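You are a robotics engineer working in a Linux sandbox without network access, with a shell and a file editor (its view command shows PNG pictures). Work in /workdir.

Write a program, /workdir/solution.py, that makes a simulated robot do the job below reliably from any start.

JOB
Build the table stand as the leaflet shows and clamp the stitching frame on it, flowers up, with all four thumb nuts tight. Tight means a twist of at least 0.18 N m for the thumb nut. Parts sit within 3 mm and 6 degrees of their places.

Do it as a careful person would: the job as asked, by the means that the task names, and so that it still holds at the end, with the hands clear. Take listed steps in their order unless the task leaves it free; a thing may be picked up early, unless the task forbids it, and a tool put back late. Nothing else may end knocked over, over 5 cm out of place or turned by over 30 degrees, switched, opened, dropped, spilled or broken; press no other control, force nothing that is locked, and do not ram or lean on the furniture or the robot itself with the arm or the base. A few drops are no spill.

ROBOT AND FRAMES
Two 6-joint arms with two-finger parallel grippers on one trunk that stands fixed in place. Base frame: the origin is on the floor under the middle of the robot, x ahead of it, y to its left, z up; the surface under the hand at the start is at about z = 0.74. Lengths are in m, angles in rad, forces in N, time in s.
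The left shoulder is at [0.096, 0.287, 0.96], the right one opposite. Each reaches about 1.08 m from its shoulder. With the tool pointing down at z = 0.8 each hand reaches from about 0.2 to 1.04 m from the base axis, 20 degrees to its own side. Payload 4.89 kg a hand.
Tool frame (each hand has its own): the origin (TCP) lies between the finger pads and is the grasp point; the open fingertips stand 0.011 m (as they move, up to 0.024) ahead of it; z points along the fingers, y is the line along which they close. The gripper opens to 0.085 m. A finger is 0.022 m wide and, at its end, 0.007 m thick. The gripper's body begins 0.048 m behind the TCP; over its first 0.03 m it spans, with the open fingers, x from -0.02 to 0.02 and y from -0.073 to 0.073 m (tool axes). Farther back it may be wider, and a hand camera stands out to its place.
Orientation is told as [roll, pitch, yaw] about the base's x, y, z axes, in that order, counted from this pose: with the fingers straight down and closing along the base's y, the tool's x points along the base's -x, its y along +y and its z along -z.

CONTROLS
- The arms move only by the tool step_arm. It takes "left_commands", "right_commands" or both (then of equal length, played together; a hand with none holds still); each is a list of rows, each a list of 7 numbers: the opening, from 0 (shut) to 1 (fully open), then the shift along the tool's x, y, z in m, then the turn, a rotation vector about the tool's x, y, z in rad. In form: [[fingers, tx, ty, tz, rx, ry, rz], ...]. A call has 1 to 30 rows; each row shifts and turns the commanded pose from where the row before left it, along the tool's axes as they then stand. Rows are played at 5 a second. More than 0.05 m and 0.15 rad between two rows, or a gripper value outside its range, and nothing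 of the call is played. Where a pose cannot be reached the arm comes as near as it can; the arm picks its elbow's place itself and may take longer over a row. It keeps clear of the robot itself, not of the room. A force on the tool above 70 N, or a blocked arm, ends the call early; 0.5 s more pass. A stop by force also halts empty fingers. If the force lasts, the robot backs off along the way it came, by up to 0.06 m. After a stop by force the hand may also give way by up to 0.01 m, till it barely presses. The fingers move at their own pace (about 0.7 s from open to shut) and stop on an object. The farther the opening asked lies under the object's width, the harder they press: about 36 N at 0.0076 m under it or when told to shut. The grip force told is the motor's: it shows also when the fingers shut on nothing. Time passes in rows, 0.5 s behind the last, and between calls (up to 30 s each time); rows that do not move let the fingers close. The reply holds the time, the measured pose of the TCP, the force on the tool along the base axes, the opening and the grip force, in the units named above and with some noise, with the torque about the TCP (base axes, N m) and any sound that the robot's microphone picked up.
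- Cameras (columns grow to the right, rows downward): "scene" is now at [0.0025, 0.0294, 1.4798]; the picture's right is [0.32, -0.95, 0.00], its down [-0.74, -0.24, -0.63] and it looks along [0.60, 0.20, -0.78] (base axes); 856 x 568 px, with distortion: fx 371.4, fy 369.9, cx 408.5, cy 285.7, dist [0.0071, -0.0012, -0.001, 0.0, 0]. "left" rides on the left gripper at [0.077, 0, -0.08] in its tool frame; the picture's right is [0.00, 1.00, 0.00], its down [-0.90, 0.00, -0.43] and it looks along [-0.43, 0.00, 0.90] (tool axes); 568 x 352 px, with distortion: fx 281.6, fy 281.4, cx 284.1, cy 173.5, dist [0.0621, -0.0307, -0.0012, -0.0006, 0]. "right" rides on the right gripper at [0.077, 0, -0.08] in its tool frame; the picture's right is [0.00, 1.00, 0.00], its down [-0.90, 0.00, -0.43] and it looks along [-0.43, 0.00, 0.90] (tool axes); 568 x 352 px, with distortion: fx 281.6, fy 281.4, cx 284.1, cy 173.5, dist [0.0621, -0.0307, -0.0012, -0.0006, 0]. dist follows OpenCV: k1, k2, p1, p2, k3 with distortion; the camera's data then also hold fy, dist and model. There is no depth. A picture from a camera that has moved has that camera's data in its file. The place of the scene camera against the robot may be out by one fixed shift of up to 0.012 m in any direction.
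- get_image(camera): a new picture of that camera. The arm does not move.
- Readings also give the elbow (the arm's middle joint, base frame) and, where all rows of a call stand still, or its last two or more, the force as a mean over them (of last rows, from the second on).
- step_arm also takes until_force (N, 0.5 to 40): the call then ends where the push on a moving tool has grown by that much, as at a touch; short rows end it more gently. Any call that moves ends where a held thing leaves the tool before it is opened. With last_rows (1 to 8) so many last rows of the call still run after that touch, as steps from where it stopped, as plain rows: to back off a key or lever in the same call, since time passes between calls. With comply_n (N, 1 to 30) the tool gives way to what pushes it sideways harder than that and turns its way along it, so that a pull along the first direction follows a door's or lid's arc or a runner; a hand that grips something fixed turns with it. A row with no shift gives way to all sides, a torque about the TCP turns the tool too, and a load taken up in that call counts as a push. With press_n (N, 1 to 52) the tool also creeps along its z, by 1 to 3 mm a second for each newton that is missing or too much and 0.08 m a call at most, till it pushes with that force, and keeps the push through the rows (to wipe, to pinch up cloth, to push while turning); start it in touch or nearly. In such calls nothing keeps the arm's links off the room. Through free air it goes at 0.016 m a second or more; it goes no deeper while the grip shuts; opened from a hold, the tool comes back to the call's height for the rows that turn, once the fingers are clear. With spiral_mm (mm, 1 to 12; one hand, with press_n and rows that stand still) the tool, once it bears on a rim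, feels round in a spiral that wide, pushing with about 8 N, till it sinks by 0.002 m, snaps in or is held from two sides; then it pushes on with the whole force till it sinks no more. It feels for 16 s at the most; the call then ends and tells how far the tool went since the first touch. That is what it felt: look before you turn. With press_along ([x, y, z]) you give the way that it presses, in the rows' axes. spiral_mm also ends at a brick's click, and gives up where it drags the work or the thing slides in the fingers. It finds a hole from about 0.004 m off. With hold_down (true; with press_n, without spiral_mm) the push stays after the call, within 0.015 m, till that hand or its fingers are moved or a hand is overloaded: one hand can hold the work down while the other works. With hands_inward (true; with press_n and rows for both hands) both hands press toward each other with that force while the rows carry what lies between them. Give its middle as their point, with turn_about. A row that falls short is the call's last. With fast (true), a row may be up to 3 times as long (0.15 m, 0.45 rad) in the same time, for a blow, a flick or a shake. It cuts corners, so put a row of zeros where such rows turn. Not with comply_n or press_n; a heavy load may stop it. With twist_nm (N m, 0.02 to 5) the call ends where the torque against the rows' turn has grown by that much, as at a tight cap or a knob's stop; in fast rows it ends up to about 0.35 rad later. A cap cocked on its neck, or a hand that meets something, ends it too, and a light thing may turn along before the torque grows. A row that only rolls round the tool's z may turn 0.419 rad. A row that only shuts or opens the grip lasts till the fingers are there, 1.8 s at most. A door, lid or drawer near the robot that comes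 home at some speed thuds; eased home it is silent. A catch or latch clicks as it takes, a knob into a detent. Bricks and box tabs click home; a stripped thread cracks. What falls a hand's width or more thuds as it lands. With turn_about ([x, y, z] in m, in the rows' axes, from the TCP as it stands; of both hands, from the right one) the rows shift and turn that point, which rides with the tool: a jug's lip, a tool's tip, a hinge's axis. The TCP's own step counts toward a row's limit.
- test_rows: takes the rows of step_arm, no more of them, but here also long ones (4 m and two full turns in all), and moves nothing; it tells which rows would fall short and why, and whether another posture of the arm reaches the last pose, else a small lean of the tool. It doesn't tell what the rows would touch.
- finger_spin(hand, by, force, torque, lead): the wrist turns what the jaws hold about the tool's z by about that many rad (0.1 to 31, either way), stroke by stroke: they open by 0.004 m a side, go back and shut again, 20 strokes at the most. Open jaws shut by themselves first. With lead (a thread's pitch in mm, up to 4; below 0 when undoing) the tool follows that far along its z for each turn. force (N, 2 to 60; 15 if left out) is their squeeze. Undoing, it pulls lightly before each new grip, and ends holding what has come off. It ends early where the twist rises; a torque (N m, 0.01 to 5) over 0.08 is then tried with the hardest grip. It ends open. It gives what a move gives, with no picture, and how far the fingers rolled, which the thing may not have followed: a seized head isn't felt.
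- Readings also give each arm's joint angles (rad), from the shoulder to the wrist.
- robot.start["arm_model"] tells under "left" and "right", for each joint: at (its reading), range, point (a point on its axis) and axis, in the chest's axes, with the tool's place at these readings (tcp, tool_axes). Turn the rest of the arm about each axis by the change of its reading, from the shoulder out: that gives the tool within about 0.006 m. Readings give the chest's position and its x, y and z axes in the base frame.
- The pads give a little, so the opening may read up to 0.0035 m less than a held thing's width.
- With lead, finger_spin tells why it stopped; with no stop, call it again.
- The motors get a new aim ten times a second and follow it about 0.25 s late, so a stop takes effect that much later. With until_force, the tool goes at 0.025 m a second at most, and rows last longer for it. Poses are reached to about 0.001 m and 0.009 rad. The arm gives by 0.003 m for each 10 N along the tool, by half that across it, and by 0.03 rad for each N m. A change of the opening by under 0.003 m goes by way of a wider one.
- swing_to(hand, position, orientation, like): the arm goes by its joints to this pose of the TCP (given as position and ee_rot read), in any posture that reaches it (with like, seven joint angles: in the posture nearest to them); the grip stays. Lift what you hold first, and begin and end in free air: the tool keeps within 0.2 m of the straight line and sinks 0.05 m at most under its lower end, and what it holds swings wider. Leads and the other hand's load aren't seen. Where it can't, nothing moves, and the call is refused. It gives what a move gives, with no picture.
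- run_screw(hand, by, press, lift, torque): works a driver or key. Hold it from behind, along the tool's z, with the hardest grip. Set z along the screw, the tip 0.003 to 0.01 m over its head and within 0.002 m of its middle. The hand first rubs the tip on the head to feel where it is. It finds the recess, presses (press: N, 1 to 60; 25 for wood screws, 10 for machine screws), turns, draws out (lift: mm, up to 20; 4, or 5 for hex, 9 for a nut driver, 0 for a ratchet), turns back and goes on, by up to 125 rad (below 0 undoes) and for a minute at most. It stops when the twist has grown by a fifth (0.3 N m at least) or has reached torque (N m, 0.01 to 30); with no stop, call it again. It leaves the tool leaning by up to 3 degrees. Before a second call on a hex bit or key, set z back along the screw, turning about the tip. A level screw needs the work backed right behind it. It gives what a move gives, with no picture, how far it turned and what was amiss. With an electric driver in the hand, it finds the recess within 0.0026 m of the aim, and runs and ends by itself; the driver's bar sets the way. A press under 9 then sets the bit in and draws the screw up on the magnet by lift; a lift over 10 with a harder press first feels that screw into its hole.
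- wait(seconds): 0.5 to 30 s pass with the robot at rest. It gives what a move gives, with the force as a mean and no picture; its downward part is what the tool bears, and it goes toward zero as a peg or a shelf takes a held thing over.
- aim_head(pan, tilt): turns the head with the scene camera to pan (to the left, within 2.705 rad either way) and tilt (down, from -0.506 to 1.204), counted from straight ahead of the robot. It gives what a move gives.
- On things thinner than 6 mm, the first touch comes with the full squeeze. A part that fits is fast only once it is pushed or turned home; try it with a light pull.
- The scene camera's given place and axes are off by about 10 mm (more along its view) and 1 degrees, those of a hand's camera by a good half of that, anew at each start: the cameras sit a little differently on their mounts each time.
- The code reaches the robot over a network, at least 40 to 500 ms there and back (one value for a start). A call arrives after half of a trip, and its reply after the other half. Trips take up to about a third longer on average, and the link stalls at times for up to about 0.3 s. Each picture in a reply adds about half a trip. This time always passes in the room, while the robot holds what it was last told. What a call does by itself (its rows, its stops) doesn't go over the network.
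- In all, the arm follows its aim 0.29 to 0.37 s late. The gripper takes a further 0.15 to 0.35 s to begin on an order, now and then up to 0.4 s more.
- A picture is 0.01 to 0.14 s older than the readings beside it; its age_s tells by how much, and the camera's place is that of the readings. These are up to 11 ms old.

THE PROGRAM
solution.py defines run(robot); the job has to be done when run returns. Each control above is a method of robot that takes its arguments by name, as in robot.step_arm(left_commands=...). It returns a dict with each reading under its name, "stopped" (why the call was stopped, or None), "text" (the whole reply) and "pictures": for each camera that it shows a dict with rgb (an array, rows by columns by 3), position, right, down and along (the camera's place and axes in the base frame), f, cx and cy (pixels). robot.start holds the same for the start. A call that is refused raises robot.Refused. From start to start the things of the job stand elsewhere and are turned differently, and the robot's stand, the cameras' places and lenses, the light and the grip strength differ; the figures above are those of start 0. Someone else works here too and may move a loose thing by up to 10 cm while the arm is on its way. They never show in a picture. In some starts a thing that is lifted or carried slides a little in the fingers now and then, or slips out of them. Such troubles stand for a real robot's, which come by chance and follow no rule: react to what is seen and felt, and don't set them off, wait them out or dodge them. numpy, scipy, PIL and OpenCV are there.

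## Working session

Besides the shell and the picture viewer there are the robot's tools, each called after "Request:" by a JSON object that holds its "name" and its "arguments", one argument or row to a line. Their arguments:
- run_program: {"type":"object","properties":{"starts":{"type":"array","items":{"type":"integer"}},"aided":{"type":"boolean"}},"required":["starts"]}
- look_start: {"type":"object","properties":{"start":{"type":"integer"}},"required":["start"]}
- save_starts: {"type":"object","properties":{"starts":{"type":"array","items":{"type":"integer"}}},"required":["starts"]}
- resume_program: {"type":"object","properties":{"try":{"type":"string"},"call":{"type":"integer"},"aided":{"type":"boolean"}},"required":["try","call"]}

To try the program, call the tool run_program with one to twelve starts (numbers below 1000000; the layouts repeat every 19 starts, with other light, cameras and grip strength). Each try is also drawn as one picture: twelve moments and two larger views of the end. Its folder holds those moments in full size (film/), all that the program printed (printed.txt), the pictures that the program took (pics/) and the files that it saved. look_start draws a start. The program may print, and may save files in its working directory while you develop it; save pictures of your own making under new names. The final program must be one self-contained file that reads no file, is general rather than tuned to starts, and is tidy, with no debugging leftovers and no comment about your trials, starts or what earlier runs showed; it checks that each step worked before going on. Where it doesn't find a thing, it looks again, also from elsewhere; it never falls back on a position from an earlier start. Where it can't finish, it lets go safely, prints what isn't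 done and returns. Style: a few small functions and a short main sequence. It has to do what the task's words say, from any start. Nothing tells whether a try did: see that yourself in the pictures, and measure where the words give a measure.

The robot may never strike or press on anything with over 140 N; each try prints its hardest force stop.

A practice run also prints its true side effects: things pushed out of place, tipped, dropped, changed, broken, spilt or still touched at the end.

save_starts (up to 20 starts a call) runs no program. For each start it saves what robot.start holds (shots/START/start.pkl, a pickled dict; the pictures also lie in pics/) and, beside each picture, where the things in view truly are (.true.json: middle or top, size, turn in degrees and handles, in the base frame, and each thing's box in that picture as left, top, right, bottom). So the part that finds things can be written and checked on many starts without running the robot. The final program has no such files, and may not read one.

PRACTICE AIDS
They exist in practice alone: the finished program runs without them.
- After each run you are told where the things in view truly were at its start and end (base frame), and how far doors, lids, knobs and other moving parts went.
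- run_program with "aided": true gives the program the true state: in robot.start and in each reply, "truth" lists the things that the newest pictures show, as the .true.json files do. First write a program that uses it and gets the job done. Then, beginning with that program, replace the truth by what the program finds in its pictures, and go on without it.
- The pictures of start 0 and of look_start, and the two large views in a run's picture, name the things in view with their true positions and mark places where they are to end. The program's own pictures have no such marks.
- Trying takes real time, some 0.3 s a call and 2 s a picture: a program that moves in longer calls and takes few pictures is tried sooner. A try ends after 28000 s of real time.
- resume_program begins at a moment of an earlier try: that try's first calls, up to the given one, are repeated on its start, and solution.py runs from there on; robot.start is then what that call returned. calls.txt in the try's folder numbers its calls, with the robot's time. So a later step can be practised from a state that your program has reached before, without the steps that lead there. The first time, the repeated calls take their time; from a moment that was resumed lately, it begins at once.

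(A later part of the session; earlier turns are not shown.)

```bash
cd /workdir && cat src/e_plan.py src/f_bench.py
```

```text
# ---------------------------------------------------------------- choosing grips

# A grip: its point (mm), the axis it closes along, the width there, how far the fingertips reach past the point,
# how far the hand is set towards the camera's side so that the part's end shows, and what speaks against it.
Grip = collections.namedtuple('Grip', 'point axis width bite offset cost', defaults=[0, 0])
# A part: how deep it goes in (mm), how many turns of it are alike, what it goes on, its grips,
# and the ways it can lie (roll and pitch in degrees), the most upright first.
Part = collections.namedtuple('Part', 'depth turns base grips rests')
PARTS = {
    'dish': Part(6, 2, 'board', [Grip((0, 0, 18), 1, 41.9, 7)] + [Grip((38.3 * s, 0, 19), 0, 3, 7, cost=0.6) for s in BOTH] +
                 [Grip((0, 19.5 * s, 19), 1, 3, 7, cost=0.6) for s in BOTH], [(0, 0), (90, 0), (0, 90), (180, 0)]),
    'pincushion': Part(13, 24, 'board', [Grip((0, 0, 24), 0, 40, 5.5)], [(0, 0), (45.4, 0), (90, 0), (122, 0), (180, 0)]),
    'leg': Part(15, 4, 'board', [Grip((0, 0, z), k, 24, 14, 0, z < 90) for z in (93, 55) for k in (0, 1)], [(0, 0), (90, 0)]),
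    'side bar': Part(43, 1, 'leg', [Grip((0, y, 8), 0, 39, 5, 15, abs(y) / 50) for y in (0, -45, 45)] +
                     [Grip((15, 0, 9.7), 2, 19.4, 5), Grip((-14, 0, 6), 2, 12, 6)],
                     [(0, 0), (0, 45), (0, -45), (0, 90), (0, -90), (180, 0)]),
    'frame': Part(8, 1, 'side bar', [Grip((0, 67 * y, 9), 1, 16, 4, 40) for y in BOTH], [(0, 0)]),
    'toe clamp': Part(27, 1, 'leg', [Grip((0, 9, 11), 0, 24, 6), Grip((0, 0, 14), 1, 46, 5, cost=0.6), Grip((0, -10, 16), 0, 24, 3.5, cost=0.9)],
                      [(0, 0), (0, 90), (0, -90), (-90, 0), (180, 0)]),
    'thumb nut': Part(7, 24, 'leg', [Grip((0, 0, 11), 0, 25.5, 6)], [(0, 0), (90, 0), (180, 0)]),
    'chart post': Part(15, 2, 'board', [Grip((0, 0, 149), 1, 14, 7), Grip((0, 0, 105), 0, 16, 7, cost=0.6)], [(90, 0)]),
    'card': Part(12, 2, 'chart post', [Grip((0, 0, 54), 1, 1.5, 10)], [(90, 0)]),
}
TALL, WIDE = ('leg', 'chart post', 'card'), ('side bar', 'frame')
TILTS = np.radians([0, 6, -6, 12, -12, 18, -18, 25, -25, 35, -35, 45, -45, 55, -55, 64, -64])
Move = collections.namedtuple('Move', 'cost arm hold width opening goal')


def resting(kind, rest, z, lean=(0, 0, 0)):
    """The pose of a part that lies so on a surface at this height, its middle over the origin."""
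    T = pose(turn=lean) @ pose(turn=Rotation.from_euler('xy', rest, degrees=True).as_rotvec())
    corners = carry(T, SHAPES[kind].corners)
    return shifted(T, (*-(T[:3, :3] @ SHAPES[kind].middle)[:2], z - corners[:, 2].min()))


def shows_tip(shape, hold):
    """Whether the hand's camera sees the lower end of a part that is held so."""
    return (shape.entries((hold @ MOUNT)[:3, 3], shape.solids[0][1][0] + 0.003 * UP).min(1) > 1).any()


def finger_axes(kind, grip, down):
    """The ways, in the part's frame, in which a tool that points about down can take this grip."""
    axes = [np.eye(3)[grip.axis]]
    if kind in ROUND:
        axes = [level(np.arctan2(down[0], -down[1]) + a) for a in np.arange(12 if abs(down[2]) > 0.95 else 1) * np.pi / 12]
    for y in (sign * axis for axis in axes for sign in BOTH if abs(axis @ down) < 0.75):
        z = unit(down - y * (down @ y))
        nearest = np.eye(3)[np.argmax(abs(z))] * np.sign(z[np.argmax(abs(z))])
        z = nearest if nearest @ z > 0.97 else z
        yield np.c_[np.cross(y, z), y, z]


@functools.lru_cache(100)
def holds(kind, down, tilt, cramped):
    """Tool poses, in the part's frame, that grip it; each with its width and its cost. Cramped ones are shallow and off centre."""
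    found, sine = [], abs(np.sin(tilt))
    for grip in PARTS[kind].grips:
        most = (np.max((1000 * SHAPES[kind].corners - grip.point) @ down) - 2.5 - 11 * sine) / np.cos(tilt)
        bites = set(np.minimum((grip.bite, grip.bite - 7 * sine), most) - 3 * cramped)
        for axes, bite, aside in itertools.product(finger_axes(kind, grip, np.array(down)), bites, (-6, 6) if cramped else (0,)):
            T = pose((grip.point + axes[:, 0] * (np.multiply((1, 1, 0), grip.offset) + aside)) / 1000)
            T[:3, :3] = axes
            hold = T @ pose(turn=(0, tilt, 0)) @ pose(UP * (bite / 1000 - fingertip(grip.width / 1000)))
            found.append((hold, grip.width / 1000, grip.cost + 0.5 * (kind in TIPS and not shows_tip(SHAPES[kind], hold))))
    return found


def backed(T, by):
    return T @ pose(-UP * by)


def alike(kind, goal):
    """The poses in which the part looks the same as at the goal."""
    return np.array([goal @ mm(yaw=360 * k / PARTS[kind].turns) for k in range(PARTS[kind].turns)])


def sits(part, T):
    """Whether the part is at this pose; a nut may be anywhere along its thread, and a card leans."""
    shift, turn = part.middle - Thing(part.kind, T).middle, turn_of(inv(T) @ part.T)
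    shift *= {'thumb nut': (1, 1, 0.4), 'card': 0.6}.get(part.kind, 1)
    return norm(shift) < 0.003 and norm(turn[:2] if part.kind in (*ROUND, 'leg') else turn) < 0.1


class Planner:
    """Finds grips and moves among things that stay where they are."""

    def __init__(self, arms, things):
        self.arms, self.things, self.strains = arms, things, {}

    def strain(self, arm, T, kind, at, width, opening):
        """What speaks against gripping or letting go of a part at a pose with the tool at T; inf if it can't be done."""
        key = arm.side, opening, *np.round(T, 3).ravel()
        if key not in self.strains:
            part, self.strains[key] = Thing(kind, at), np.inf
            poses = np.array([T, T] + [backed(T, by) for by in (0.03, 0.06, 0.1)] + [shifted(T, UP * by) for by in (0.03, 0.06, 0.1, 0.14)])
            spare = min(arm.spare(poses[:6]).min(), arm.spare(shifted(T, UP * (0.925 - part.low[2]))) + 0.02)
            if spare > 0.008 and Thing('hand', T, gripper(round(opening * 1000))).gap_to(part, 0.001) > 0.0005:
                near = [thing for thing in self.things if thing.is_near(part, 0.3)]
                gap = arm.room(poses, [width] + [opening] * 4 + [width] * 4, near, 0.01, 0.0015)
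                if gap > 0.0015:
                    self.strains[key] = 0.6 * (1 - gap / 0.01) ** 2 + 10 * max(0, 0.05 - spare) + 0.8 * lean_of(T)
                    self.strains[key] += 0.25 * sum(is_close(T, other) for other in arm.troubles)
        return self.strains[key]

    def move(self, kind, start, goals, cramped=False):
        """The easiest way to take a part from this pose to one of the goals, or None."""
        easiest, bound = None, np.inf
        steepest = 0.03 if kind == 'thumb nut' and goals[0, 2, 3] > TABLE + 0.1 else 1.15
        for tilt, arm in itertools.product(TILTS, self.arms):
            ways = holds(kind, tuple(-start[2, :3]), tilt, cramped)
            for hold, width, cost in sorted(ways, key=lambda way: (start @ way[0])[:3, 0] @ (arm.foot - start[:3, 3]) > 0):
                ends, cost = goals @ hold, cost + 0.1 * (arm.sign < 0)
                least = np.where(-ends[:, 2, 2] > np.cos(steepest), 0.8 * lean_of(ends), np.inf)
                if cost + 0.8 * lean_of(start @ hold) + least.min() >= bound:
                    continue
                narrow = self.strain(arm, start @ hold, kind, start, width, width + 0.009)
                if cost + narrow + least.min() >= bound:
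                    continue
                pick, opening = min((narrow + 0.15, width + 0.009),
                                    (self.strain(arm, start @ hold, kind, start, width, width + 0.018), width + 0.018))
                spare, roll = arm.posture(ends)[:2]
                for k in np.argsort(abs(roll)):
                    if spare[k] > 0.008 and cost + pick + least[k] < bound:
                        total = cost + pick + self.strain(arm, ends[k], kind, goals[k], width, width + 0.008)
                        if total < bound:
                            easiest, bound = Move(total, arm, hold, width, opening, goals[k]), total - 0.04
        return easiest

    def relays(self, part, spots, height, cramped):
        """Moves that lay the part at one of these spots of the table, no less upright than it is, and never on a thin peg."""
        spots = [spot for spot in spots if all(thing.gap_from(np.array([[*spot, height]]), 0.05) > 0.045 for thing in self.things)]
        for rest, spot in itertools.product(PARTS[part.kind].rests[part.kind == 'pincushion':], spots[:14]):
            lying = resting(part.kind, rest, height)
            for yaws in np.radians([[0, 30], [60, 90], [120, 150]]) if lying[2, 2] > part.T[2, 2] - 0.3 else ():
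                stops = [Thing(part.kind, pose((*spot, 0), UP * yaw) @ lying) for yaw in (*yaws, *yaws + np.pi)]
                stops = [alike(part.kind, stop.T) for stop in stops if all(stop.gap_to(thing) > 0.01 for thing in self.things)]
                if stops and (move := self.move(part.kind, part.T, np.concatenate(stops), cramped)):
                    yield move

    def relay(self, part, goals, spots, height, cramped):
        """The best move to the table from which the part can go on to one of the goals; failing that,
        one that leaves it more nearly upright, or lets it tip over onto its base; or None."""
        options = [(-np.inf, None)]
        spots = sorted(spots, key=lambda spot: norm(spot - part.middle[:2]) + norm(spot - goals[0, :2, 3]))
        for move in itertools.islice(self.relays(part, spots, height, cramped), 12):
            if onward := self.move(part.kind, move.goal, goals):
                options.append((-move.cost - 1.5 * onward.cost, move))
                if onward.cost < 0.6:
                    break
            elif move.goal[2, 2] > min(part.T[2, 2] + 0.3, 0.65):
                options.append((-10 - move.cost, move))
        return best(options)[1]

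    def push(self, part, spots):
        """An arm, its tool's pose and its way, to push the part with shut fingers to where it has more room; or None."""
        def room(way):
            moved = Thing(part.kind, shifted(part.T, way))
            return sum(min(gap := moved.gap_to(thing), 10 * gap) for thing in self.things)

        ways = [0.04 * unit(np.append(spot - part.middle[:2], 0)) for spot in spots if norm(spot - part.middle[:2]) > 0.06]
        for way in sorted(ways, key=room, reverse=True)[:len(ways) // 2]:
            points = sorted(part.skin[::len(part.skin) // 40], key=lambda point: norm(np.cross(point - part.middle, way)))
            for tilt, point, turn, arm in itertools.product((0, 0.45, -0.45), points, range(4), self.arms):
                heading = np.arctan2(way[1], way[0]) + turn * np.pi / 2
                T = backed(pose(point - 0.4 * way - 0.004 * UP, UP * heading) @ pose(turn=(0, tilt, 0)) @ DOWN, fingertip(0))
                if all(self.strain(arm, shifted(T, k * way), part.kind, shifted(part.T, k * way), 0, 0) < np.inf for k in (0, 0.5, 1)):
                    return arm, T, way


# Where the parts go, in the leaflet's order, from the middle of the board's underside; y points away from the dish.
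STEPS = [
    ('dish', [mm(-40, -112, 16)]),
    ('pincushion', [mm(55, -112, 9)]),
    ('leg', [mm(x, y, 7) for x, y in POSTS]),
    ('side bar', [mm(119.5 * x, 0, 112, 90 - 90 * x) for x in BOTH]),
    ('frame', [mm(0, 0, 124)]),
    ('toe clamp', [mm(x, np.sign(y) * 86, 128, 90 - 90 * np.sign(y)) for x, y in POSTS]),
    ('thumb nut', [mm(x, y, 148) for x, y in POSTS]),
    ('chart post', [mm(0, 122, 7)]),
    ('card', [mm(0, 122, 152)]),
]


# ---------------------------------------------------------------- knowing where things are

LOOSE = {'frame': 1, 'side bar': 2, 'dish': 1, 'pincushion': 1, 'holder': 1, 'toe clamp': 4, 'thumb nut': 4}
AREA = (0.25, -0.5), (1.1, 0.85)
LEANS = [(a, b, 0) for a, b in itertools.product((0, -0.2, 0.2, -0.55, 0.55), repeat=2) if abs(a) + abs(b) < 0.6]


class Bench:
    """The two arms and what is known of the things on the table."""

    def __init__(self, robot):
        self.arms = [Arm(robot, side) for side in ('left', 'right')]
        self.board = Thing('board', np.eye(4))
        self.all = [self.board, Thing('leaflet', np.eye(4))]
        for name, contents in RACKS.items():
            rack = Thing(name, np.eye(4))
            self.all += [rack] + [Thing(kind, seat, on=rack) for kind, seat in contents]
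        self.all += [Thing(kind, np.eye(4)) for kind, count in LOOSE.items() for _ in range(count)]
        self.lost, self.spots = [thing for thing in self.all if not thing.on], []
        self.arm, self.held, self.begun = self.arms[0], None, {}

    def known(self, *without):
        """The things whose places are known, but for these and what rides on them."""
        gone = [*self.lost, *without]
        return [thing for thing in self.all if thing not in gone and thing.on not in gone and thing is not self.held]

    def mounted(self, kind, place):
        """The part of this kind that sits at this place of the stand, or None."""
        there = (self.board.T @ place)[:3, 3]
        return next((t for t in self.known() if t.on is self.board and t.kind == kind and norm(t.T[:3, 3] - there) < 0.02), None)

    def whole(self, base):
        """A thing and what rides on it, as one."""
        riders = [(thing.shape, inv(base.T) @ thing.T) for thing in self.all if thing.on is base]
        return Thing(base.kind, base.T, joined([(base.shape, np.eye(4))] + riders) if riders else base.shape)

    def shift(self, base, T):
        change = T @ inv(base.T)
        for thing in self.all:
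            if base in (thing, thing.on):
                thing.move_to(change @ thing.T)

    def lose(self, thing):
        thing.on = None
        self.lost += [thing] * (thing not in self.lost)

    def found(self, thing, T):
        self.shift(thing, T)
        self.lost.remove(thing)

    def go(self, target, arm=None):
        (arm or self.arm).travel(target, [thing for thing in self.all if thing is not self.held])

    def use(self, arm):
        """Take the other arm out of the way."""
        for other in self.arms:
            if other is not arm and not other.parked:
                self.go(other.park, other)
            other.parked = other is not arm
        self.arm = arm
        return arm

    def survey(self, arm):
        """Pictures of this arm's half of the table from high up."""
        views, rows = [], [(0.45, 0), (0.58, 0.06), (0.68, 0.15)]
        self.use(arm).opening = 0 if arm.load else 0.085
        for y, order in zip((0.15 + 0.43 * arm.sign, 0.13 + 0.15 * arm.sign), (1, -1)):
            for x, ahead in rows[::order]:
                self.go(arm.looking((x, y, 1.15), (x + ahead, y, TABLE)))
                views.append(arm.look(arm.load))
        return views

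    def circle(self, arm, point):
        """Pictures of a place from four sides."""
        views, toward = [], unit((arm.foot - point) * (1, 1, 0))
        self.use(arm).opening = 0 if arm.load else 0.085
        for turn, back in ((-1.9, 0.12), (-0.6, 0.2), (0.6, 0.06), (1.9, 0.12)):
            heading = np.arctan2(-toward[1], -toward[0]) + turn
            for k, height in itertools.product(np.arange(0, 0.4, 0.02), (1.06, 1.12, 1.18)):
                eye = point * (1, 1, 0) + k * toward - back * level(heading) + UP * height
                T = arm.looking(eye, point + 0.3 * k * toward - 0.02 * level(heading), heading)
                if arm.spare(T) > 0.02 and arm.is_free(T[None], self.known()):
                    self.go(T)
                    views.append(arm.look(arm.load))
                    break
        return views

    def find_board(self, camera, views):
        """The bare board, as a camera shows it that is still to be corrected."""
        found = []
        for T in itertools.islice(Mosaic(views, *AREA).guesses(self.board.shape, pose(UP * TABLE), (), np.pi / 2, 3), 4):
            board = fit(Thing('board', T), views, reaches=(12, 8, 6, 4, 3), camera=camera)
            found.append((likeness(board, views), board.T))
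            camera.fix = np.eye(4)
        log('  board', [(round(s, 2), pp(T)) for s, T in found])
        return best(found + [(0, None)])

    def calibrate(self, arm):
        """Survey the table, and correct the hand camera by the board's edges, seen from all sides."""
        views, first = self.survey(arm), self.board in self.lost
        for view in views:
            arm.camera.learn_tint(view)
        score, T = self.find_board(arm.camera, views) if first else (1, self.board.T)
        if score < 0.45:
            raise Setback('the board is not found')
        near, spread = self.circle(arm, T[:3, 3] + 0.011 * UP), (0.02, 0.02, 0.003 * first, 0, 0, 0.1)
        board = fit(Thing('board', T), near, spread, reaches=(16, 12, 8, 6, 4), camera=arm.camera)
        board = max((Thing('board', board.T @ mm(yaw=90 * k)) for k in range(4)), key=lambda thing: likeness(thing, near))
        fit(board, views + near, spread, reaches=(4, 3, 2, 2, 2), camera=arm.camera)
        log('  calibrated', arm.side, pp(board.T), round(likeness(board, near), 2), pp(arm.camera.fix))
        if likeness(board, near) < 0.7:
            arm.camera.fix = np.eye(4)
            self.lose(self.board)
            raise Setback('the board is not where it was seen')
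        if first:
            self.found(self.board, board.T)
        for view in views + near:
            del view.labels
        return views + near

    def rests(self, kind, dropped=False, leans=((0, 0, 0),)):
        """The ways in which a thing may lie on the table or in the holder; once dropped, also on the board or up on the stand."""
        dropped &= kind in PARTS
        ways = PARTS[kind].rests if dropped or kind == 'pincushion' else [(0, 0)]
        heights = [0, 0.022, 0.127][:1 + dropped * (1 + any(thing.kind == 'side bar' and thing.on for thing in self.all))]
        places = [*itertools.product(ways, heights, leans)] + [((0, 0), 0.007, (0, 0, 0))] * (kind == 'pincushion')
        return [resting(kind, way, self.board.T[2, 3] + height, lean) for way, height, lean in places]

    def sight(self, thing, views, spread=FLAT):
        """How well and where the pictures show a thing near its believed pose; a card's lean in its slot is left out."""
        seen = self.whole(thing) if thing is self.board else thing
        others = self.known(thing) if thing is self.board else [other for other in self.known() if other is not thing]
        fits = []
        for lean in (0, -0.035, 0.035, -0.07, 0.07) if thing.kind == 'card' else (0,):
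            score, T = best_fit(seen, [thing.T @ pose(turn=(lean, 0, 0))], views, spread, others)
            fits.append((score, T @ pose(turn=(-lean, 0, 0))))
        return best(fits)

    def recall(self, part, views):
        """Look for a lost part in and over the free seats that parts of its kind come from or go to."""
        others, fits = self.known(), [(0.5, None, None, None)]
        seats = [(base, seat) for base in others for kind, seat in RACKS.get(base.kind, ()) if kind == part.kind]
        for base, seat in seats + [(self.board, seat) for seat in self.begun.get(part.kind, ())]:
            there = Thing(part.kind, base.T @ seat)
            if base in others and not any(other.kind == part.kind and other.overlaps(there) for other in others):
                starts = [shifted(there.T, UP * z) @ pose(turn=(lean, 0, 0))
                          for z in np.arange(0, PARTS[part.kind].depth + 4, 5) / 1000 for lean in (0, -0.06, 0.06)]
                score, T = best_fit(there, starts, best_views(there, views, others, 3), FREE, others)
                log('  recall', part.kind, base.kind, round(score, 2), pp(inv(there.T) @ T))
                fits.append((score - 30 * max(0, norm((T - there.T)[:2, 3]) - 0.002), T, base, there.T))
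        _, T, base, seated = best(fits)
        if base:
            self.found(part, T)
            if sits(part, seated):
                part.on = base
                part.move_to(seated)

    def seek(self, views, dropped=False, least=LIKELY, around=None):
        """Look for the lost things in these pictures; around a given place, also for parts that lean on something."""
        mosaic = Mosaic(views, *AREA)
        near = None if around is None else Mosaic(views, around[:2] - 0.26, around[:2] + 0.26)
        for kind in dict.fromkeys(thing.kind for thing in self.all if thing in self.lost):
            for thing in [thing for thing in self.lost if thing.kind == kind and dropped]:
                self.recall(thing, views)
            if lost := [thing for thing in self.lost if thing.kind == kind]:
                model, others = self.whole(lost[0]), self.known()
                outline, enough = (LEAFLET_FOOT, 0.25) if kind == 'leaflet' else (SHAPES[kind], least)
                found = mosaic.search(model, outline, self.rests(kind, dropped), others, len(lost), enough)
                if near and kind in PARTS:
                    found += near.search(model, outline, self.rests(kind, True, LEANS), others, len(lost), SURE, True)
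                for thing, (_, seen) in zip(lost, distinct(found, enough)):
                    self.found(thing, seen.T)
        return mosaic

    def get_to_know(self):
        """Correct both cameras, then find every thing and the places of the table where a part may be set down."""
        views = []
        for arm in self.arms:
            views += keep_trying(lambda: self.calibrate(arm), lambda: arm.settle(), 3)
        mosaic = self.seek(views)
        self.seek(views, True, 0.5)
        self.spots = mosaic.bare_spots() + [thing.middle[:2] for thing in self.known() if thing.kind in PARTS and not thing.on]
        for arm in self.arms:
            arm.surroundings = [Thing('surroundings', pose((0.7, mosaic.right_edge(), TABLE)), SURROUNDINGS)]

    def shows(self, thing, views):
        """The pictures that should show the thing best; none if even these would show little of it."""
        others = [other for other in self.known() if other is not thing]
        near = best_views(thing, views, others, 3)
        edges = near and len(thing.shape.edges_from(thing.own(near[0].T[:3, 3])))
        return near if near and len(near[0].shown(thing, others)) > 0.25 * edges + 12 else []

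    def review(self, views):
        """Drop from the known things those that these pictures should show but don't, and take up those that they clearly show."""
        for thing in sorted(self.known(), key=lambda thing: bool(thing.on)):
            if thing.on is not self.board and thing in self.known() and (near := self.shows(thing, views)):
                score, T = self.sight(thing, near)
                log('  review', thing.kind, round(score, 2), pp(inv(thing.T) @ T))
                if score > (0.2 if thing.kind == 'leaflet' else 0.3 if thing.on else 0.42):
                    self.shift(thing, T)
                else:
                    self.lose(thing)
        self.seek(views, True, SURE)

    def look_again(self):
        """Look round the hand's place, and over the whole table if something is still missing."""
        first, place = self.arm, self.arm.tool[:3, 3] * (1, 1, 0) + UP * TABLE
        views = self.circle(first, place)
        self.review(views)
        if self.lost:
            views += [view for arm in sorted(self.arms, key=lambda arm: arm is first) for view in self.survey(arm)]
            self.review(views)
            self.seek(views, True, 0.5, place)
        self.use(first)
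        if self.board in self.lost:
            raise Setback('the stand is not found')


def keep_trying(action, remedy, times):
    """Do the action; after each setback apply the remedy and do it anew."""
    for attempt in range(times):
        try:
            if attempt:
                remedy()
            return action()
        except Setback as setback:
            log('SETBACK', str(setback)[:150])
            if attempt == times - 1:
                raise
```

```bash
cd /workdir && cat src/a_geometry.py src/a_log.py src/d_arm.py
```

```text
import collections
import contextlib
import functools
import itertools

import cv2
import numpy as np
from scipy.spatial.transform import Rotation

inv, norm = np.linalg.inv, np.linalg.norm
UP = np.array([0.0, 0.0, 1.0])
TABLE = 0.74


# ---------------------------------------------------------------- poses

def pose(place=(0, 0, 0), turn=(0, 0, 0)):
    """4 x 4 matrix of a place (m) and a rotation vector (rad)."""
    T = np.eye(4)
    T[:3, :3], T[:3, 3] = Rotation.from_rotvec(turn).as_matrix(), place
    return T


def mm(x=0, y=0, z=0, yaw=0):
    """Pose from millimetres and degrees about z."""
    return pose(np.array([x, y, z]) / 1000, UP * np.radians(yaw))


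def turn_of(T):
    return Rotation.from_matrix(T[:3, :3]).as_rotvec()


def carry(T, points):
    """Points carried by one pose or by a stack of poses."""
    return points @ np.swapaxes(T[..., :3, :3], -1, -2) + T[..., None, :3, 3]


def shifted(T, by):
    T = T.copy()
    T[..., :3, 3] += by
    return T


def unit(v):
    return v / (norm(v, axis=-1, keepdims=True) + 1e-12)


def wrap(angle):
    return (angle + np.pi) % (2 * np.pi) - np.pi


def cross(a, b):
    return a[..., [1, 2, 0]] * b[..., [2, 0, 1]] - a[..., [2, 0, 1]] * b[..., [1, 2, 0]]


def level(heading):
    return np.cos(np.subtract.outer(heading, (0, np.pi / 2, 0))) * (1, 1, 0)


def lean_of(T):
    """How far the z axis is from plumb."""
    return np.arccos(np.minimum(abs(T[..., 2, 2]), 1))


def is_close(A, B):
    return norm((A - B)[:3, 3]) < 0.05 and norm(turn_of(inv(A) @ B)) < 0.15


def best(entries):
    """Of tuples that begin with a score, the one with the highest."""
    return max(entries, key=lambda entry: entry[0])


DOWN = pose(turn=(0, np.pi, 0))
import os, pickle, time  # dev
np.set_printoptions(precision=2, suppress=True, linewidth=200)  # dev
LOG, CALLS, STOP_AT, RESUME = [], [0, 0], None, None  # dev
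def log(*a, level=1):  # dev
    if LOG: print(*a, file=LOG[0], flush=True)  # dev
def pp(T, n=1): return np.r_[T[:3, 3] * 1000, np.degrees(Rotation.from_matrix(T[:3, :3]).as_euler('xyz'))].round(n).tolist()  # dev
def tail(r): return [l for l in r['text'].split('\n') if not l.startswith(('left_', 'right_', 'chest', 'head', 'time_s'))]  # dev
class Counting:  # dev
    def __init__(s, robot): s.r, s.start, s.Refused = robot, robot.start, robot.Refused  # dev
    def __getattr__(s, name):  # dev
        def call(**k):  # dev
            r = getattr(s.r, name)(**k); CALLS[0] += 1  # dev
            if r.get('time_s', 0) > DEV.get('cap', 2600): raise RuntimeError('cap')  # dev
            if name != 'get_image' and (odd := [l for l in tail(r) if l.strip() and not l.startswith(('stopped', 'fingers rolled', 'strokes', 'hardest press', 'stops so')) and 'joints allow' not in l and 'went since' not in l]): log('   TEXT', name, odd)  # dev
            return r  # dev
        return call  # dev
def dev_start(robot):  # dev
    DEV.update(DEV.get(int(os.getcwd().split('start')[-1].split('_')[0]) if 'start' in os.getcwd() else -1, {}))  # dev
    LOG.append(open('log.txt', 'w')); os.makedirs('st', exist_ok=True); CALLS.append(time.time())  # dev
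    if RESUME: robot.start = {**pickle.load(open(os.path.dirname(RESUME) + '/start.pkl', 'rb')), 'now': robot.start}  # dev
    pickle.dump({k: v for k, v in robot.start.items() if k != 'now'}, open('st/start.pkl', 'wb'))  # dev
    return Counting(robot)  # dev
def dev_save(b, tag):  # dev
    log('==== call', CALLS[0], 'cpu', round(time.process_time()), 'real', round(time.time() - CALLS[2]))  # dev
    pickle.dump(TRACE, open('st/trace.pkl', 'wb'))  # dev
    pickle.dump(([(t.T, t.on and b.all.index(t.on), t in b.lost) for t in b.all], b.spots, [(a.aim, a.opening, a.parked, a.camera.fix, a.camera.tints) for a in b.arms], CALLS[0], b.arm.surroundings and b.arm.surroundings[0].T), open('st/%04d.pkl' % CALLS[0], 'wb'))  # dev
def dev_restore(b, path=None):  # dev
    if not (path or RESUME): return False  # dev
    things, b.spots, arms, CALLS[0], *edge = pickle.load(open(path or RESUME, 'rb')); b.lost = []  # dev
    for t, (T, on, lost, *seats) in zip(b.all, things): t.move_to(T); t.on = None if on is None else b.all[on]; b.lost += [t] * lost  # dev
    for a, s in zip(b.arms, arms):  # dev
        a.aim, a.opening, a.parked, a.camera.fix, a.camera.tints = s; a.surroundings = [Thing('s', T, SURROUNDINGS) for T in edge if len(T)]  # dev
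        if 'left_position' in a.robot.start.get('now', {}): a.note(a.robot.start['now'])  # dev
    return True  # dev
TRACE, DEV = [], {}  # dev
def dev_offset(T): return shifted(T, DEV.get('offset', 0) / 1000 * level(np.random.rand() * 7))  # dev
def dev_drop(b, seat):  # dev
    if DEV.get('drop', {}).get(b.held.kind) and (f := DEV['drop'][b.held.kind].pop(0)) >= 0:  # dev
        a = b.arm; end = shifted(b.board.T @ seat @ inv(a.load.T), UP * (PARTS[b.held.kind].depth / 1000 + .06))  # dev
        def part(*targets):  # dev
            poses = [a.aim]  # dev
            for t in targets: poses += a.between(poses[-1], t)  # dev
            k = int(len(poses) * f); poses = (poses + poses[-1:] * 5)[1:k + 5][:30]; rows = []  # dev
            for i, T in enumerate(poses): step, a.aim = inv(a.aim) @ T, T; rows.append(np.round([(a.gripped + .008) / .085 * (i >= k), *step[:3, 3], *turn_of(step)], 7).tolist())  # dev
            a.call('step_arm', **{a.side + '_commands': rows})  # dev
        a.move = part  # dev
        try: b.go(end)  # dev
        finally: del a.move  # dev
        log('DROP', b.held.kind, pp(a.tool)); a.grip(0); raise Setback('dev drop')  # dev
def dev_truth(b):  # dev
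    for t in b.arm.robot.get_image(camera='scene').get('truth', []):  # dev
        if (d := min((norm(k.middle - t['centre']) for k in b.known() if k.kind.split()[-1] in t['name']), default=1)) > .005: log('TRUTH', round(d * 1000), t)  # dev
def dev_fake(b):  # dev
    if b.held.kind in DEV.get('fake', {}): x, y, a = DEV['fake'].pop(b.held.kind); b.shift(b.board, b.board.T @ mm(x, y, 0, a)); log('FAKE')  # dev
def dev_step(arm, rows, tag='', **k):  # dev
    r = arm.robot.step_arm(**{arm.side + '_commands': rows}, **k); yaw = arm.reply[arm.side + '_ee_rot'][2]; arm.note(r)  # dev
    if tag: log('TW', tag, 'dyaw %.3f' % wrap(yaw - r[arm.side + '_ee_rot'][2]), 'M', arm.torque[2], 'F', arm.force, 'g', r[arm.side + '_finger_force'], 'w', arm.width, (r['stopped'] or '')[:50])  # dev
def dev_roll(g, a, n): return [[g / .085, 0, 0, 0, 0, 0, a]] * n  # dev
def dev_twist(arm, T):  # dev
    if not DEV.get('twist'): return  # dev
    arm.move(T @ pose(turn=UP * (arm.posture(T)[1] - 1))); o = arm.opening; dev_step(arm, dev_roll(0, 0, 1))  # dev
    for tw in (.15, .18, .21, .24, .27, .3, .34, .38):  # dev
        dev_step(arm, dev_roll(0, 0, 5)); m = arm.torque[2]; dev_step(arm, dev_roll(0, .02, 22), 'probe %.2f from %.2f' % (tw, m), twist_nm=tw)  # dev
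        if not arm.stopped: break  # dev
    dev_step(arm, dev_roll(o, 0, 1)); arm.take_up()  # dev
def dev_end(b):  # dev
    for place in STEPS[6][1] * DEV.get('retorque', 0): tighten(b, b.mounted('thumb nut', place), place)  # dev
def dev_trace(a, poses, options): TRACE.append((a.side, a.time, np.array(poses), options, a.tool, a.force, a.stopped))  # dev
FITS = []  # dev
def dev_fit(a, b, others): FITS.append((CALLS[1], a.kind, a.T, b, b, [(o.kind, o.T) for o in others])); LOG and pickle.dump(FITS, open('st/fits.pkl', 'wb'))  # dev
def dev_view(view, side):  # dev
    if LOG: CALLS[1] += 1; log('      pic', CALLS[1], 'call', CALLS[0]); pickle.dump(({**view.picture, 'side': side}, view.width), open('st/p%03d.pkl' % CALLS[1], 'wb'))  # dev


# ---------------------------------------------------------------- arms

class Setback(Exception):
    """A step did not work."""


class Arm:
    """One arm: its readings, the pose last asked of it, and what it holds."""

    def __init__(self, robot, side):
        self.robot, self.side, self.sign = robot, side, 1 if side == 'left' else -1
        self.foot = np.add(robot.start['chest position'], robot.start['arm_model'][side]['point'][0])
        self.bias = robot.start[f'{side}_position'] - (camera_pose(robot.start['pictures'][side]) @ inv(MOUNT))[:3, 3]
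        self.note(robot.start)
        self.aim, self.doubt, self.opening, self.parked = self.tool, 0.25, 0.085, False
        self.load, self.gripped, self.troubles, self.surroundings = None, 0, [], []
        self.camera = Camera(robot.start['pictures'][side])
        self.park = pose((0.36, self.sign * 0.66, 1.08)) @ DOWN

    def note(self, reply):
        place, turn, self.force, self.torque, self.width = (
            np.array(reply[f'{self.side}_{key}']) for key in ('position', 'ee_rot', 'force', 'ft_torque', 'gripper_width'))
        self.tool, self.stopped = pose(place - self.bias, Rotation.from_euler('xyz', turn).as_rotvec()) @ DOWN, reply['stopped']
        self.time, self.reply = reply['time_s'], reply  # dev

    def call(self, control, **arguments):
        try:
            self.note(getattr(self.robot, control)(**arguments))
        except self.robot.Refused as refusal:
            raise Setback(f'{control} was refused: {refusal}') from None

    def posture(self, T):
        """For tool poses: the room to spare within the arm's reach and off the robot's base and other shoulder,
        the wrist's roll, the arm's heading, and its joints from the hand to the elbow."""
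        x, z = T[..., :3, 0], T[..., :3, 2]
        wrist = T[..., :3, 3] - 0.242 * z - self.foot
        heading = np.arctan2(wrist[..., 1], wrist[..., 0]) + self.sign * np.arcsin(0.134 / np.maximum(norm(wrist[..., :2], axis=-1), 0.14))
        left = level(heading + np.pi / 2)
        out = unit(cross(z, left))
        knee = wrist - 0.1 * out
        end = knee + self.sign * 0.134 * left
        far = norm(end, axis=-1)
        bend = np.arccos(np.clip((0.425 ** 2 + far ** 2 - 0.392 ** 2) / (2 * 0.425 * far), -1, 1))[..., None]
        elbow = 0.425 * unit(np.cos(bend) * end + np.sin(bend) * cross(end, left))
        joints = np.stack([wrist + 0.07 * z, wrist - 0.02 * z, knee - 0.02 * out, end, elbow], -2) + self.foot
        ahead, aside, high = np.moveaxis(joints[..., :4, :], -1, 0)
        clear = np.minimum(np.maximum(ahead - 0.27, high - 0.86), np.maximum(ahead - 0.31, self.sign * aside + 0.18)).min(-1)
        spare = np.min([0.817 - far, far - 0.2, 0.275 - 0.3 * abs(self.sign * (z * left).sum(-1) + 0.08), clear], 0)
        return spare, np.arctan2(-(x * cross(out, z)).sum(-1), -(x * out).sum(-1)), heading, joints

    def spare(self, T):
        spare, roll = self.posture(T)[:2]
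        return np.minimum(spare, 0.5 * (3.0 - abs(roll)))

    def between(self, start, end, step=0.048, turn=0.13):
        """Poses from start to end on a straight line, with the wrist never rolling through its limit."""
        ends = []
        for T in (start, end):
            axis = np.cross(-UP, T[:3, 2])
            lean = unit(axis) * np.arctan2(norm(axis), -T[2, 2])
            about = sum(self.posture(T)[1:3])
            ends.append(np.r_[T[:3, 3], lean[:2], about + wrap(turn_of(pose(turn=-lean) @ T @ DOWN)[2] - about)])
        way = ends[1] - ends[0]
        count = int(max(norm(way[:3]) / step, (norm(way[3:5]) + abs(way[5])) / turn)) + 1
        return [pose(c[:3], (*c[3:5], 0)) @ pose(turn=UP * c[5]) @ DOWN for c in np.linspace(*ends, count + 1)[1:]]

    def play(self, poses, **options):
        """Send the tool through these poses; False if the move was stopped."""
        for k in range(0, len(poses), 30):
            rows = []
            for T in poses[k:k + 30]:
                step, self.aim = inv(self.aim) @ T, T
                rows.append(np.round([self.opening / 0.085, *step[:3, 3], *turn_of(step)], 7).tolist())
            self.call('step_arm', **{f'{self.side}_commands': rows}, **options)
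            dev_trace(self, poses[k:k + 30], options)  # dev
            if self.stopped:
                log('   stopped', self.stopped[:100], self.force, pp(self.tool), self.width)
                self.take_up()
                if self.load and not self.holds_on():
                    raise Setback(f'the {self.load.kind} slipped out')
                if 'blocked' in self.stopped:
                    raise Setback(f'the {self.side} arm is blocked')
                return False
            if norm((self.tool - self.aim)[:3, 3]) > 0.025 and 'press_n' not in options:
                self.take_up()
                raise Setback(f'the {self.side} arm fell short')
        return True

    def holds_on(self):
        return min(0.6 * self.gripped, 0.003) < self.width < self.gripped + 0.004

    def take_up(self):
        """After a stop or a move that the robot steered, the aim is where the tool is, less what the arm gives."""
        self.aim = shifted(self.tool, -0.00015 * (self.force + self.tool[:3, 2] * (self.tool[:3, 2] @ self.force)))
        self.doubt = 0.25

    def settle(self):
        self.call('wait', seconds=1)
        self.take_up()

    def move(self, *targets, step=0.048, **options):
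        """Move through free air and come to rest. The longer the way, the more of the miss is taken into the aim."""
        poses = [self.aim]
        for target in targets:
            poses += self.between(poses[-1], target, step)
        self.doubt += 0.01 + (2 * norm(poses[-1][:3, 3] - poses[0][:3, 3])) ** 2
        if not self.play(poses[1:] + poses[-1:] * 2, **options):
            raise Setback(f'the {self.side} arm was stopped: {self.stopped}')
        miss, share = inv(self.aim) @ self.tool, self.doubt / (self.doubt + 0.3)
        log('      miss', (self.tool - self.aim)[:3, 3] * 1000, np.degrees(turn_of(self.tool @ inv(self.aim))), round(share, 2), level=2)
        if norm(miss[:3, 3]) > 0.004 or norm(turn_of(miss)) > 0.012:
            self.take_up()
        else:
            self.aim, self.doubt = self.aim @ pose(miss[:3, 3] * share), self.doubt * (1 - share)

    def grip(self, opening):
        self.opening = opening
        self.play([self.aim])

    def look(self, masked=None):
        view = View(self.robot.get_image(camera=self.side)['pictures'][self.side], self.camera, float(self.width), masked)
        log('      mount', pp(inv(self.tool) @ view.tool, 2), level=2)
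        dev_view(view, self.side)  # dev
        return view

    def looking(self, eye, target, heading=0.0):
        """The tool pose from which the camera looks at the target."""
        along = unit(np.subtract(target, eye))
        right = unit(np.cross(level(heading), along))
        T = pose(eye)
        T[:3, :3] = np.c_[right, np.cross(along, right), along]
        return T @ inv(MOUNT)

    def room(self, poses, openings, things, enough, least):
        """How far hand and arm keep from the table and the things at these tool poses; no closer look below `least`."""
        joints = self.posture(poses)[3]
        links, gap = np.linspace(joints[:, :-1], joints[:, 1:], 7), enough
        for points, radius in ((links[:, :, :2].reshape(-1, 3), 0.057), (links[:, :, 2:].reshape(-1, 3), 0.075)):
            gaps = [thing.gap_from(points, radius + enough) for thing in [*things, *self.surroundings]]
            gap = min(gap, min([points[:, 2].min() - TABLE, *gaps]) - radius)
        for T, opening in zip(poses, openings):
            if gap < least:
                break
            hand = Thing('hand', T, gripper(round(opening * 1000)))
            gap = min(gap, hand.low[2] - TABLE + 0.001, *(hand.gap_to(thing, gap) for thing in things))
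        return gap

    def carried(self, T):
        """What the hand holds, as it would stand at this tool pose."""
        return Thing(self.load.kind, T @ self.load.T)

    def keeps_off(self, poses, things, gap, slide=0):
        """Whether arm, hand and load keep this far from the things at these poses, also if the load slides down."""
        loads = (self.carried(shifted(T, -slide * UP)) for T in poses if self.load)
        return (self.room(poses, itertools.repeat(max(self.width, self.opening)), things, gap + 0.001, gap) > gap
                and all(load.gap_to(thing, gap + 0.001) > gap for load in loads for thing in things))

    def is_free(self, poses, things):
        """Whether the arm can pass these poses, well above the table and clear of the things."""
        lowest = min([poses[:, 2, 3].min() - 0.03] + [self.carried(T).low[2] - 0.02 for T in poses if self.load])
        return (lowest > TABLE + 0.04 and self.posture(poses)[0].min() > min(self.posture(poses[0])[0], 0) - 0.005
                and self.keeps_off(poses, things, 0.012, 0.02))

    def leant(self, T):
        """The pose, with the fingers leant away from the shoulder as far as it takes to be within reach."""
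        axis, place = unit(np.cross(T[:3, 3] - self.foot, UP)), pose(T[:3, 3])
        poses = (place @ pose(turn=axis * angle) @ inv(place) @ T for angle in np.arange(0, 0.6, 0.05))
        return next((S for S in poses if self.posture(S)[0] > 0.012), T)

    def travel(self, target, things):
        """Go up, across and down to the target, no higher than the things on the way ask for; if need be by a detour."""
        lowest = min(self.aim[2, 3], target[2, 3])
        for detour, height in itertools.product(([], [pose((0.62, 0.2 * self.sign, 0)) @ DOWN]), np.arange(lowest, 1.25, 0.02)):
            stops = [self.leant(shifted(T, UP * (height - T[2, 3]))) if height > T[2, 3] else T for T in (self.aim, *detour, target)]
            way = np.array(sum((self.between(*ends, 0.02, 0.15) for ends in itertools.pairwise(stops)), stops[:1]))
            if self.is_free(way, things):
                log('   travel', self.side, round(height, 3), 'spare', self.posture(way)[0].min().round(3), 'detour' * len(detour), level=2)
                return self.move(*(stops if height > lowest else stops[1:-1]), target)
        raise Setback(f'no free way for the {self.side} arm')
```

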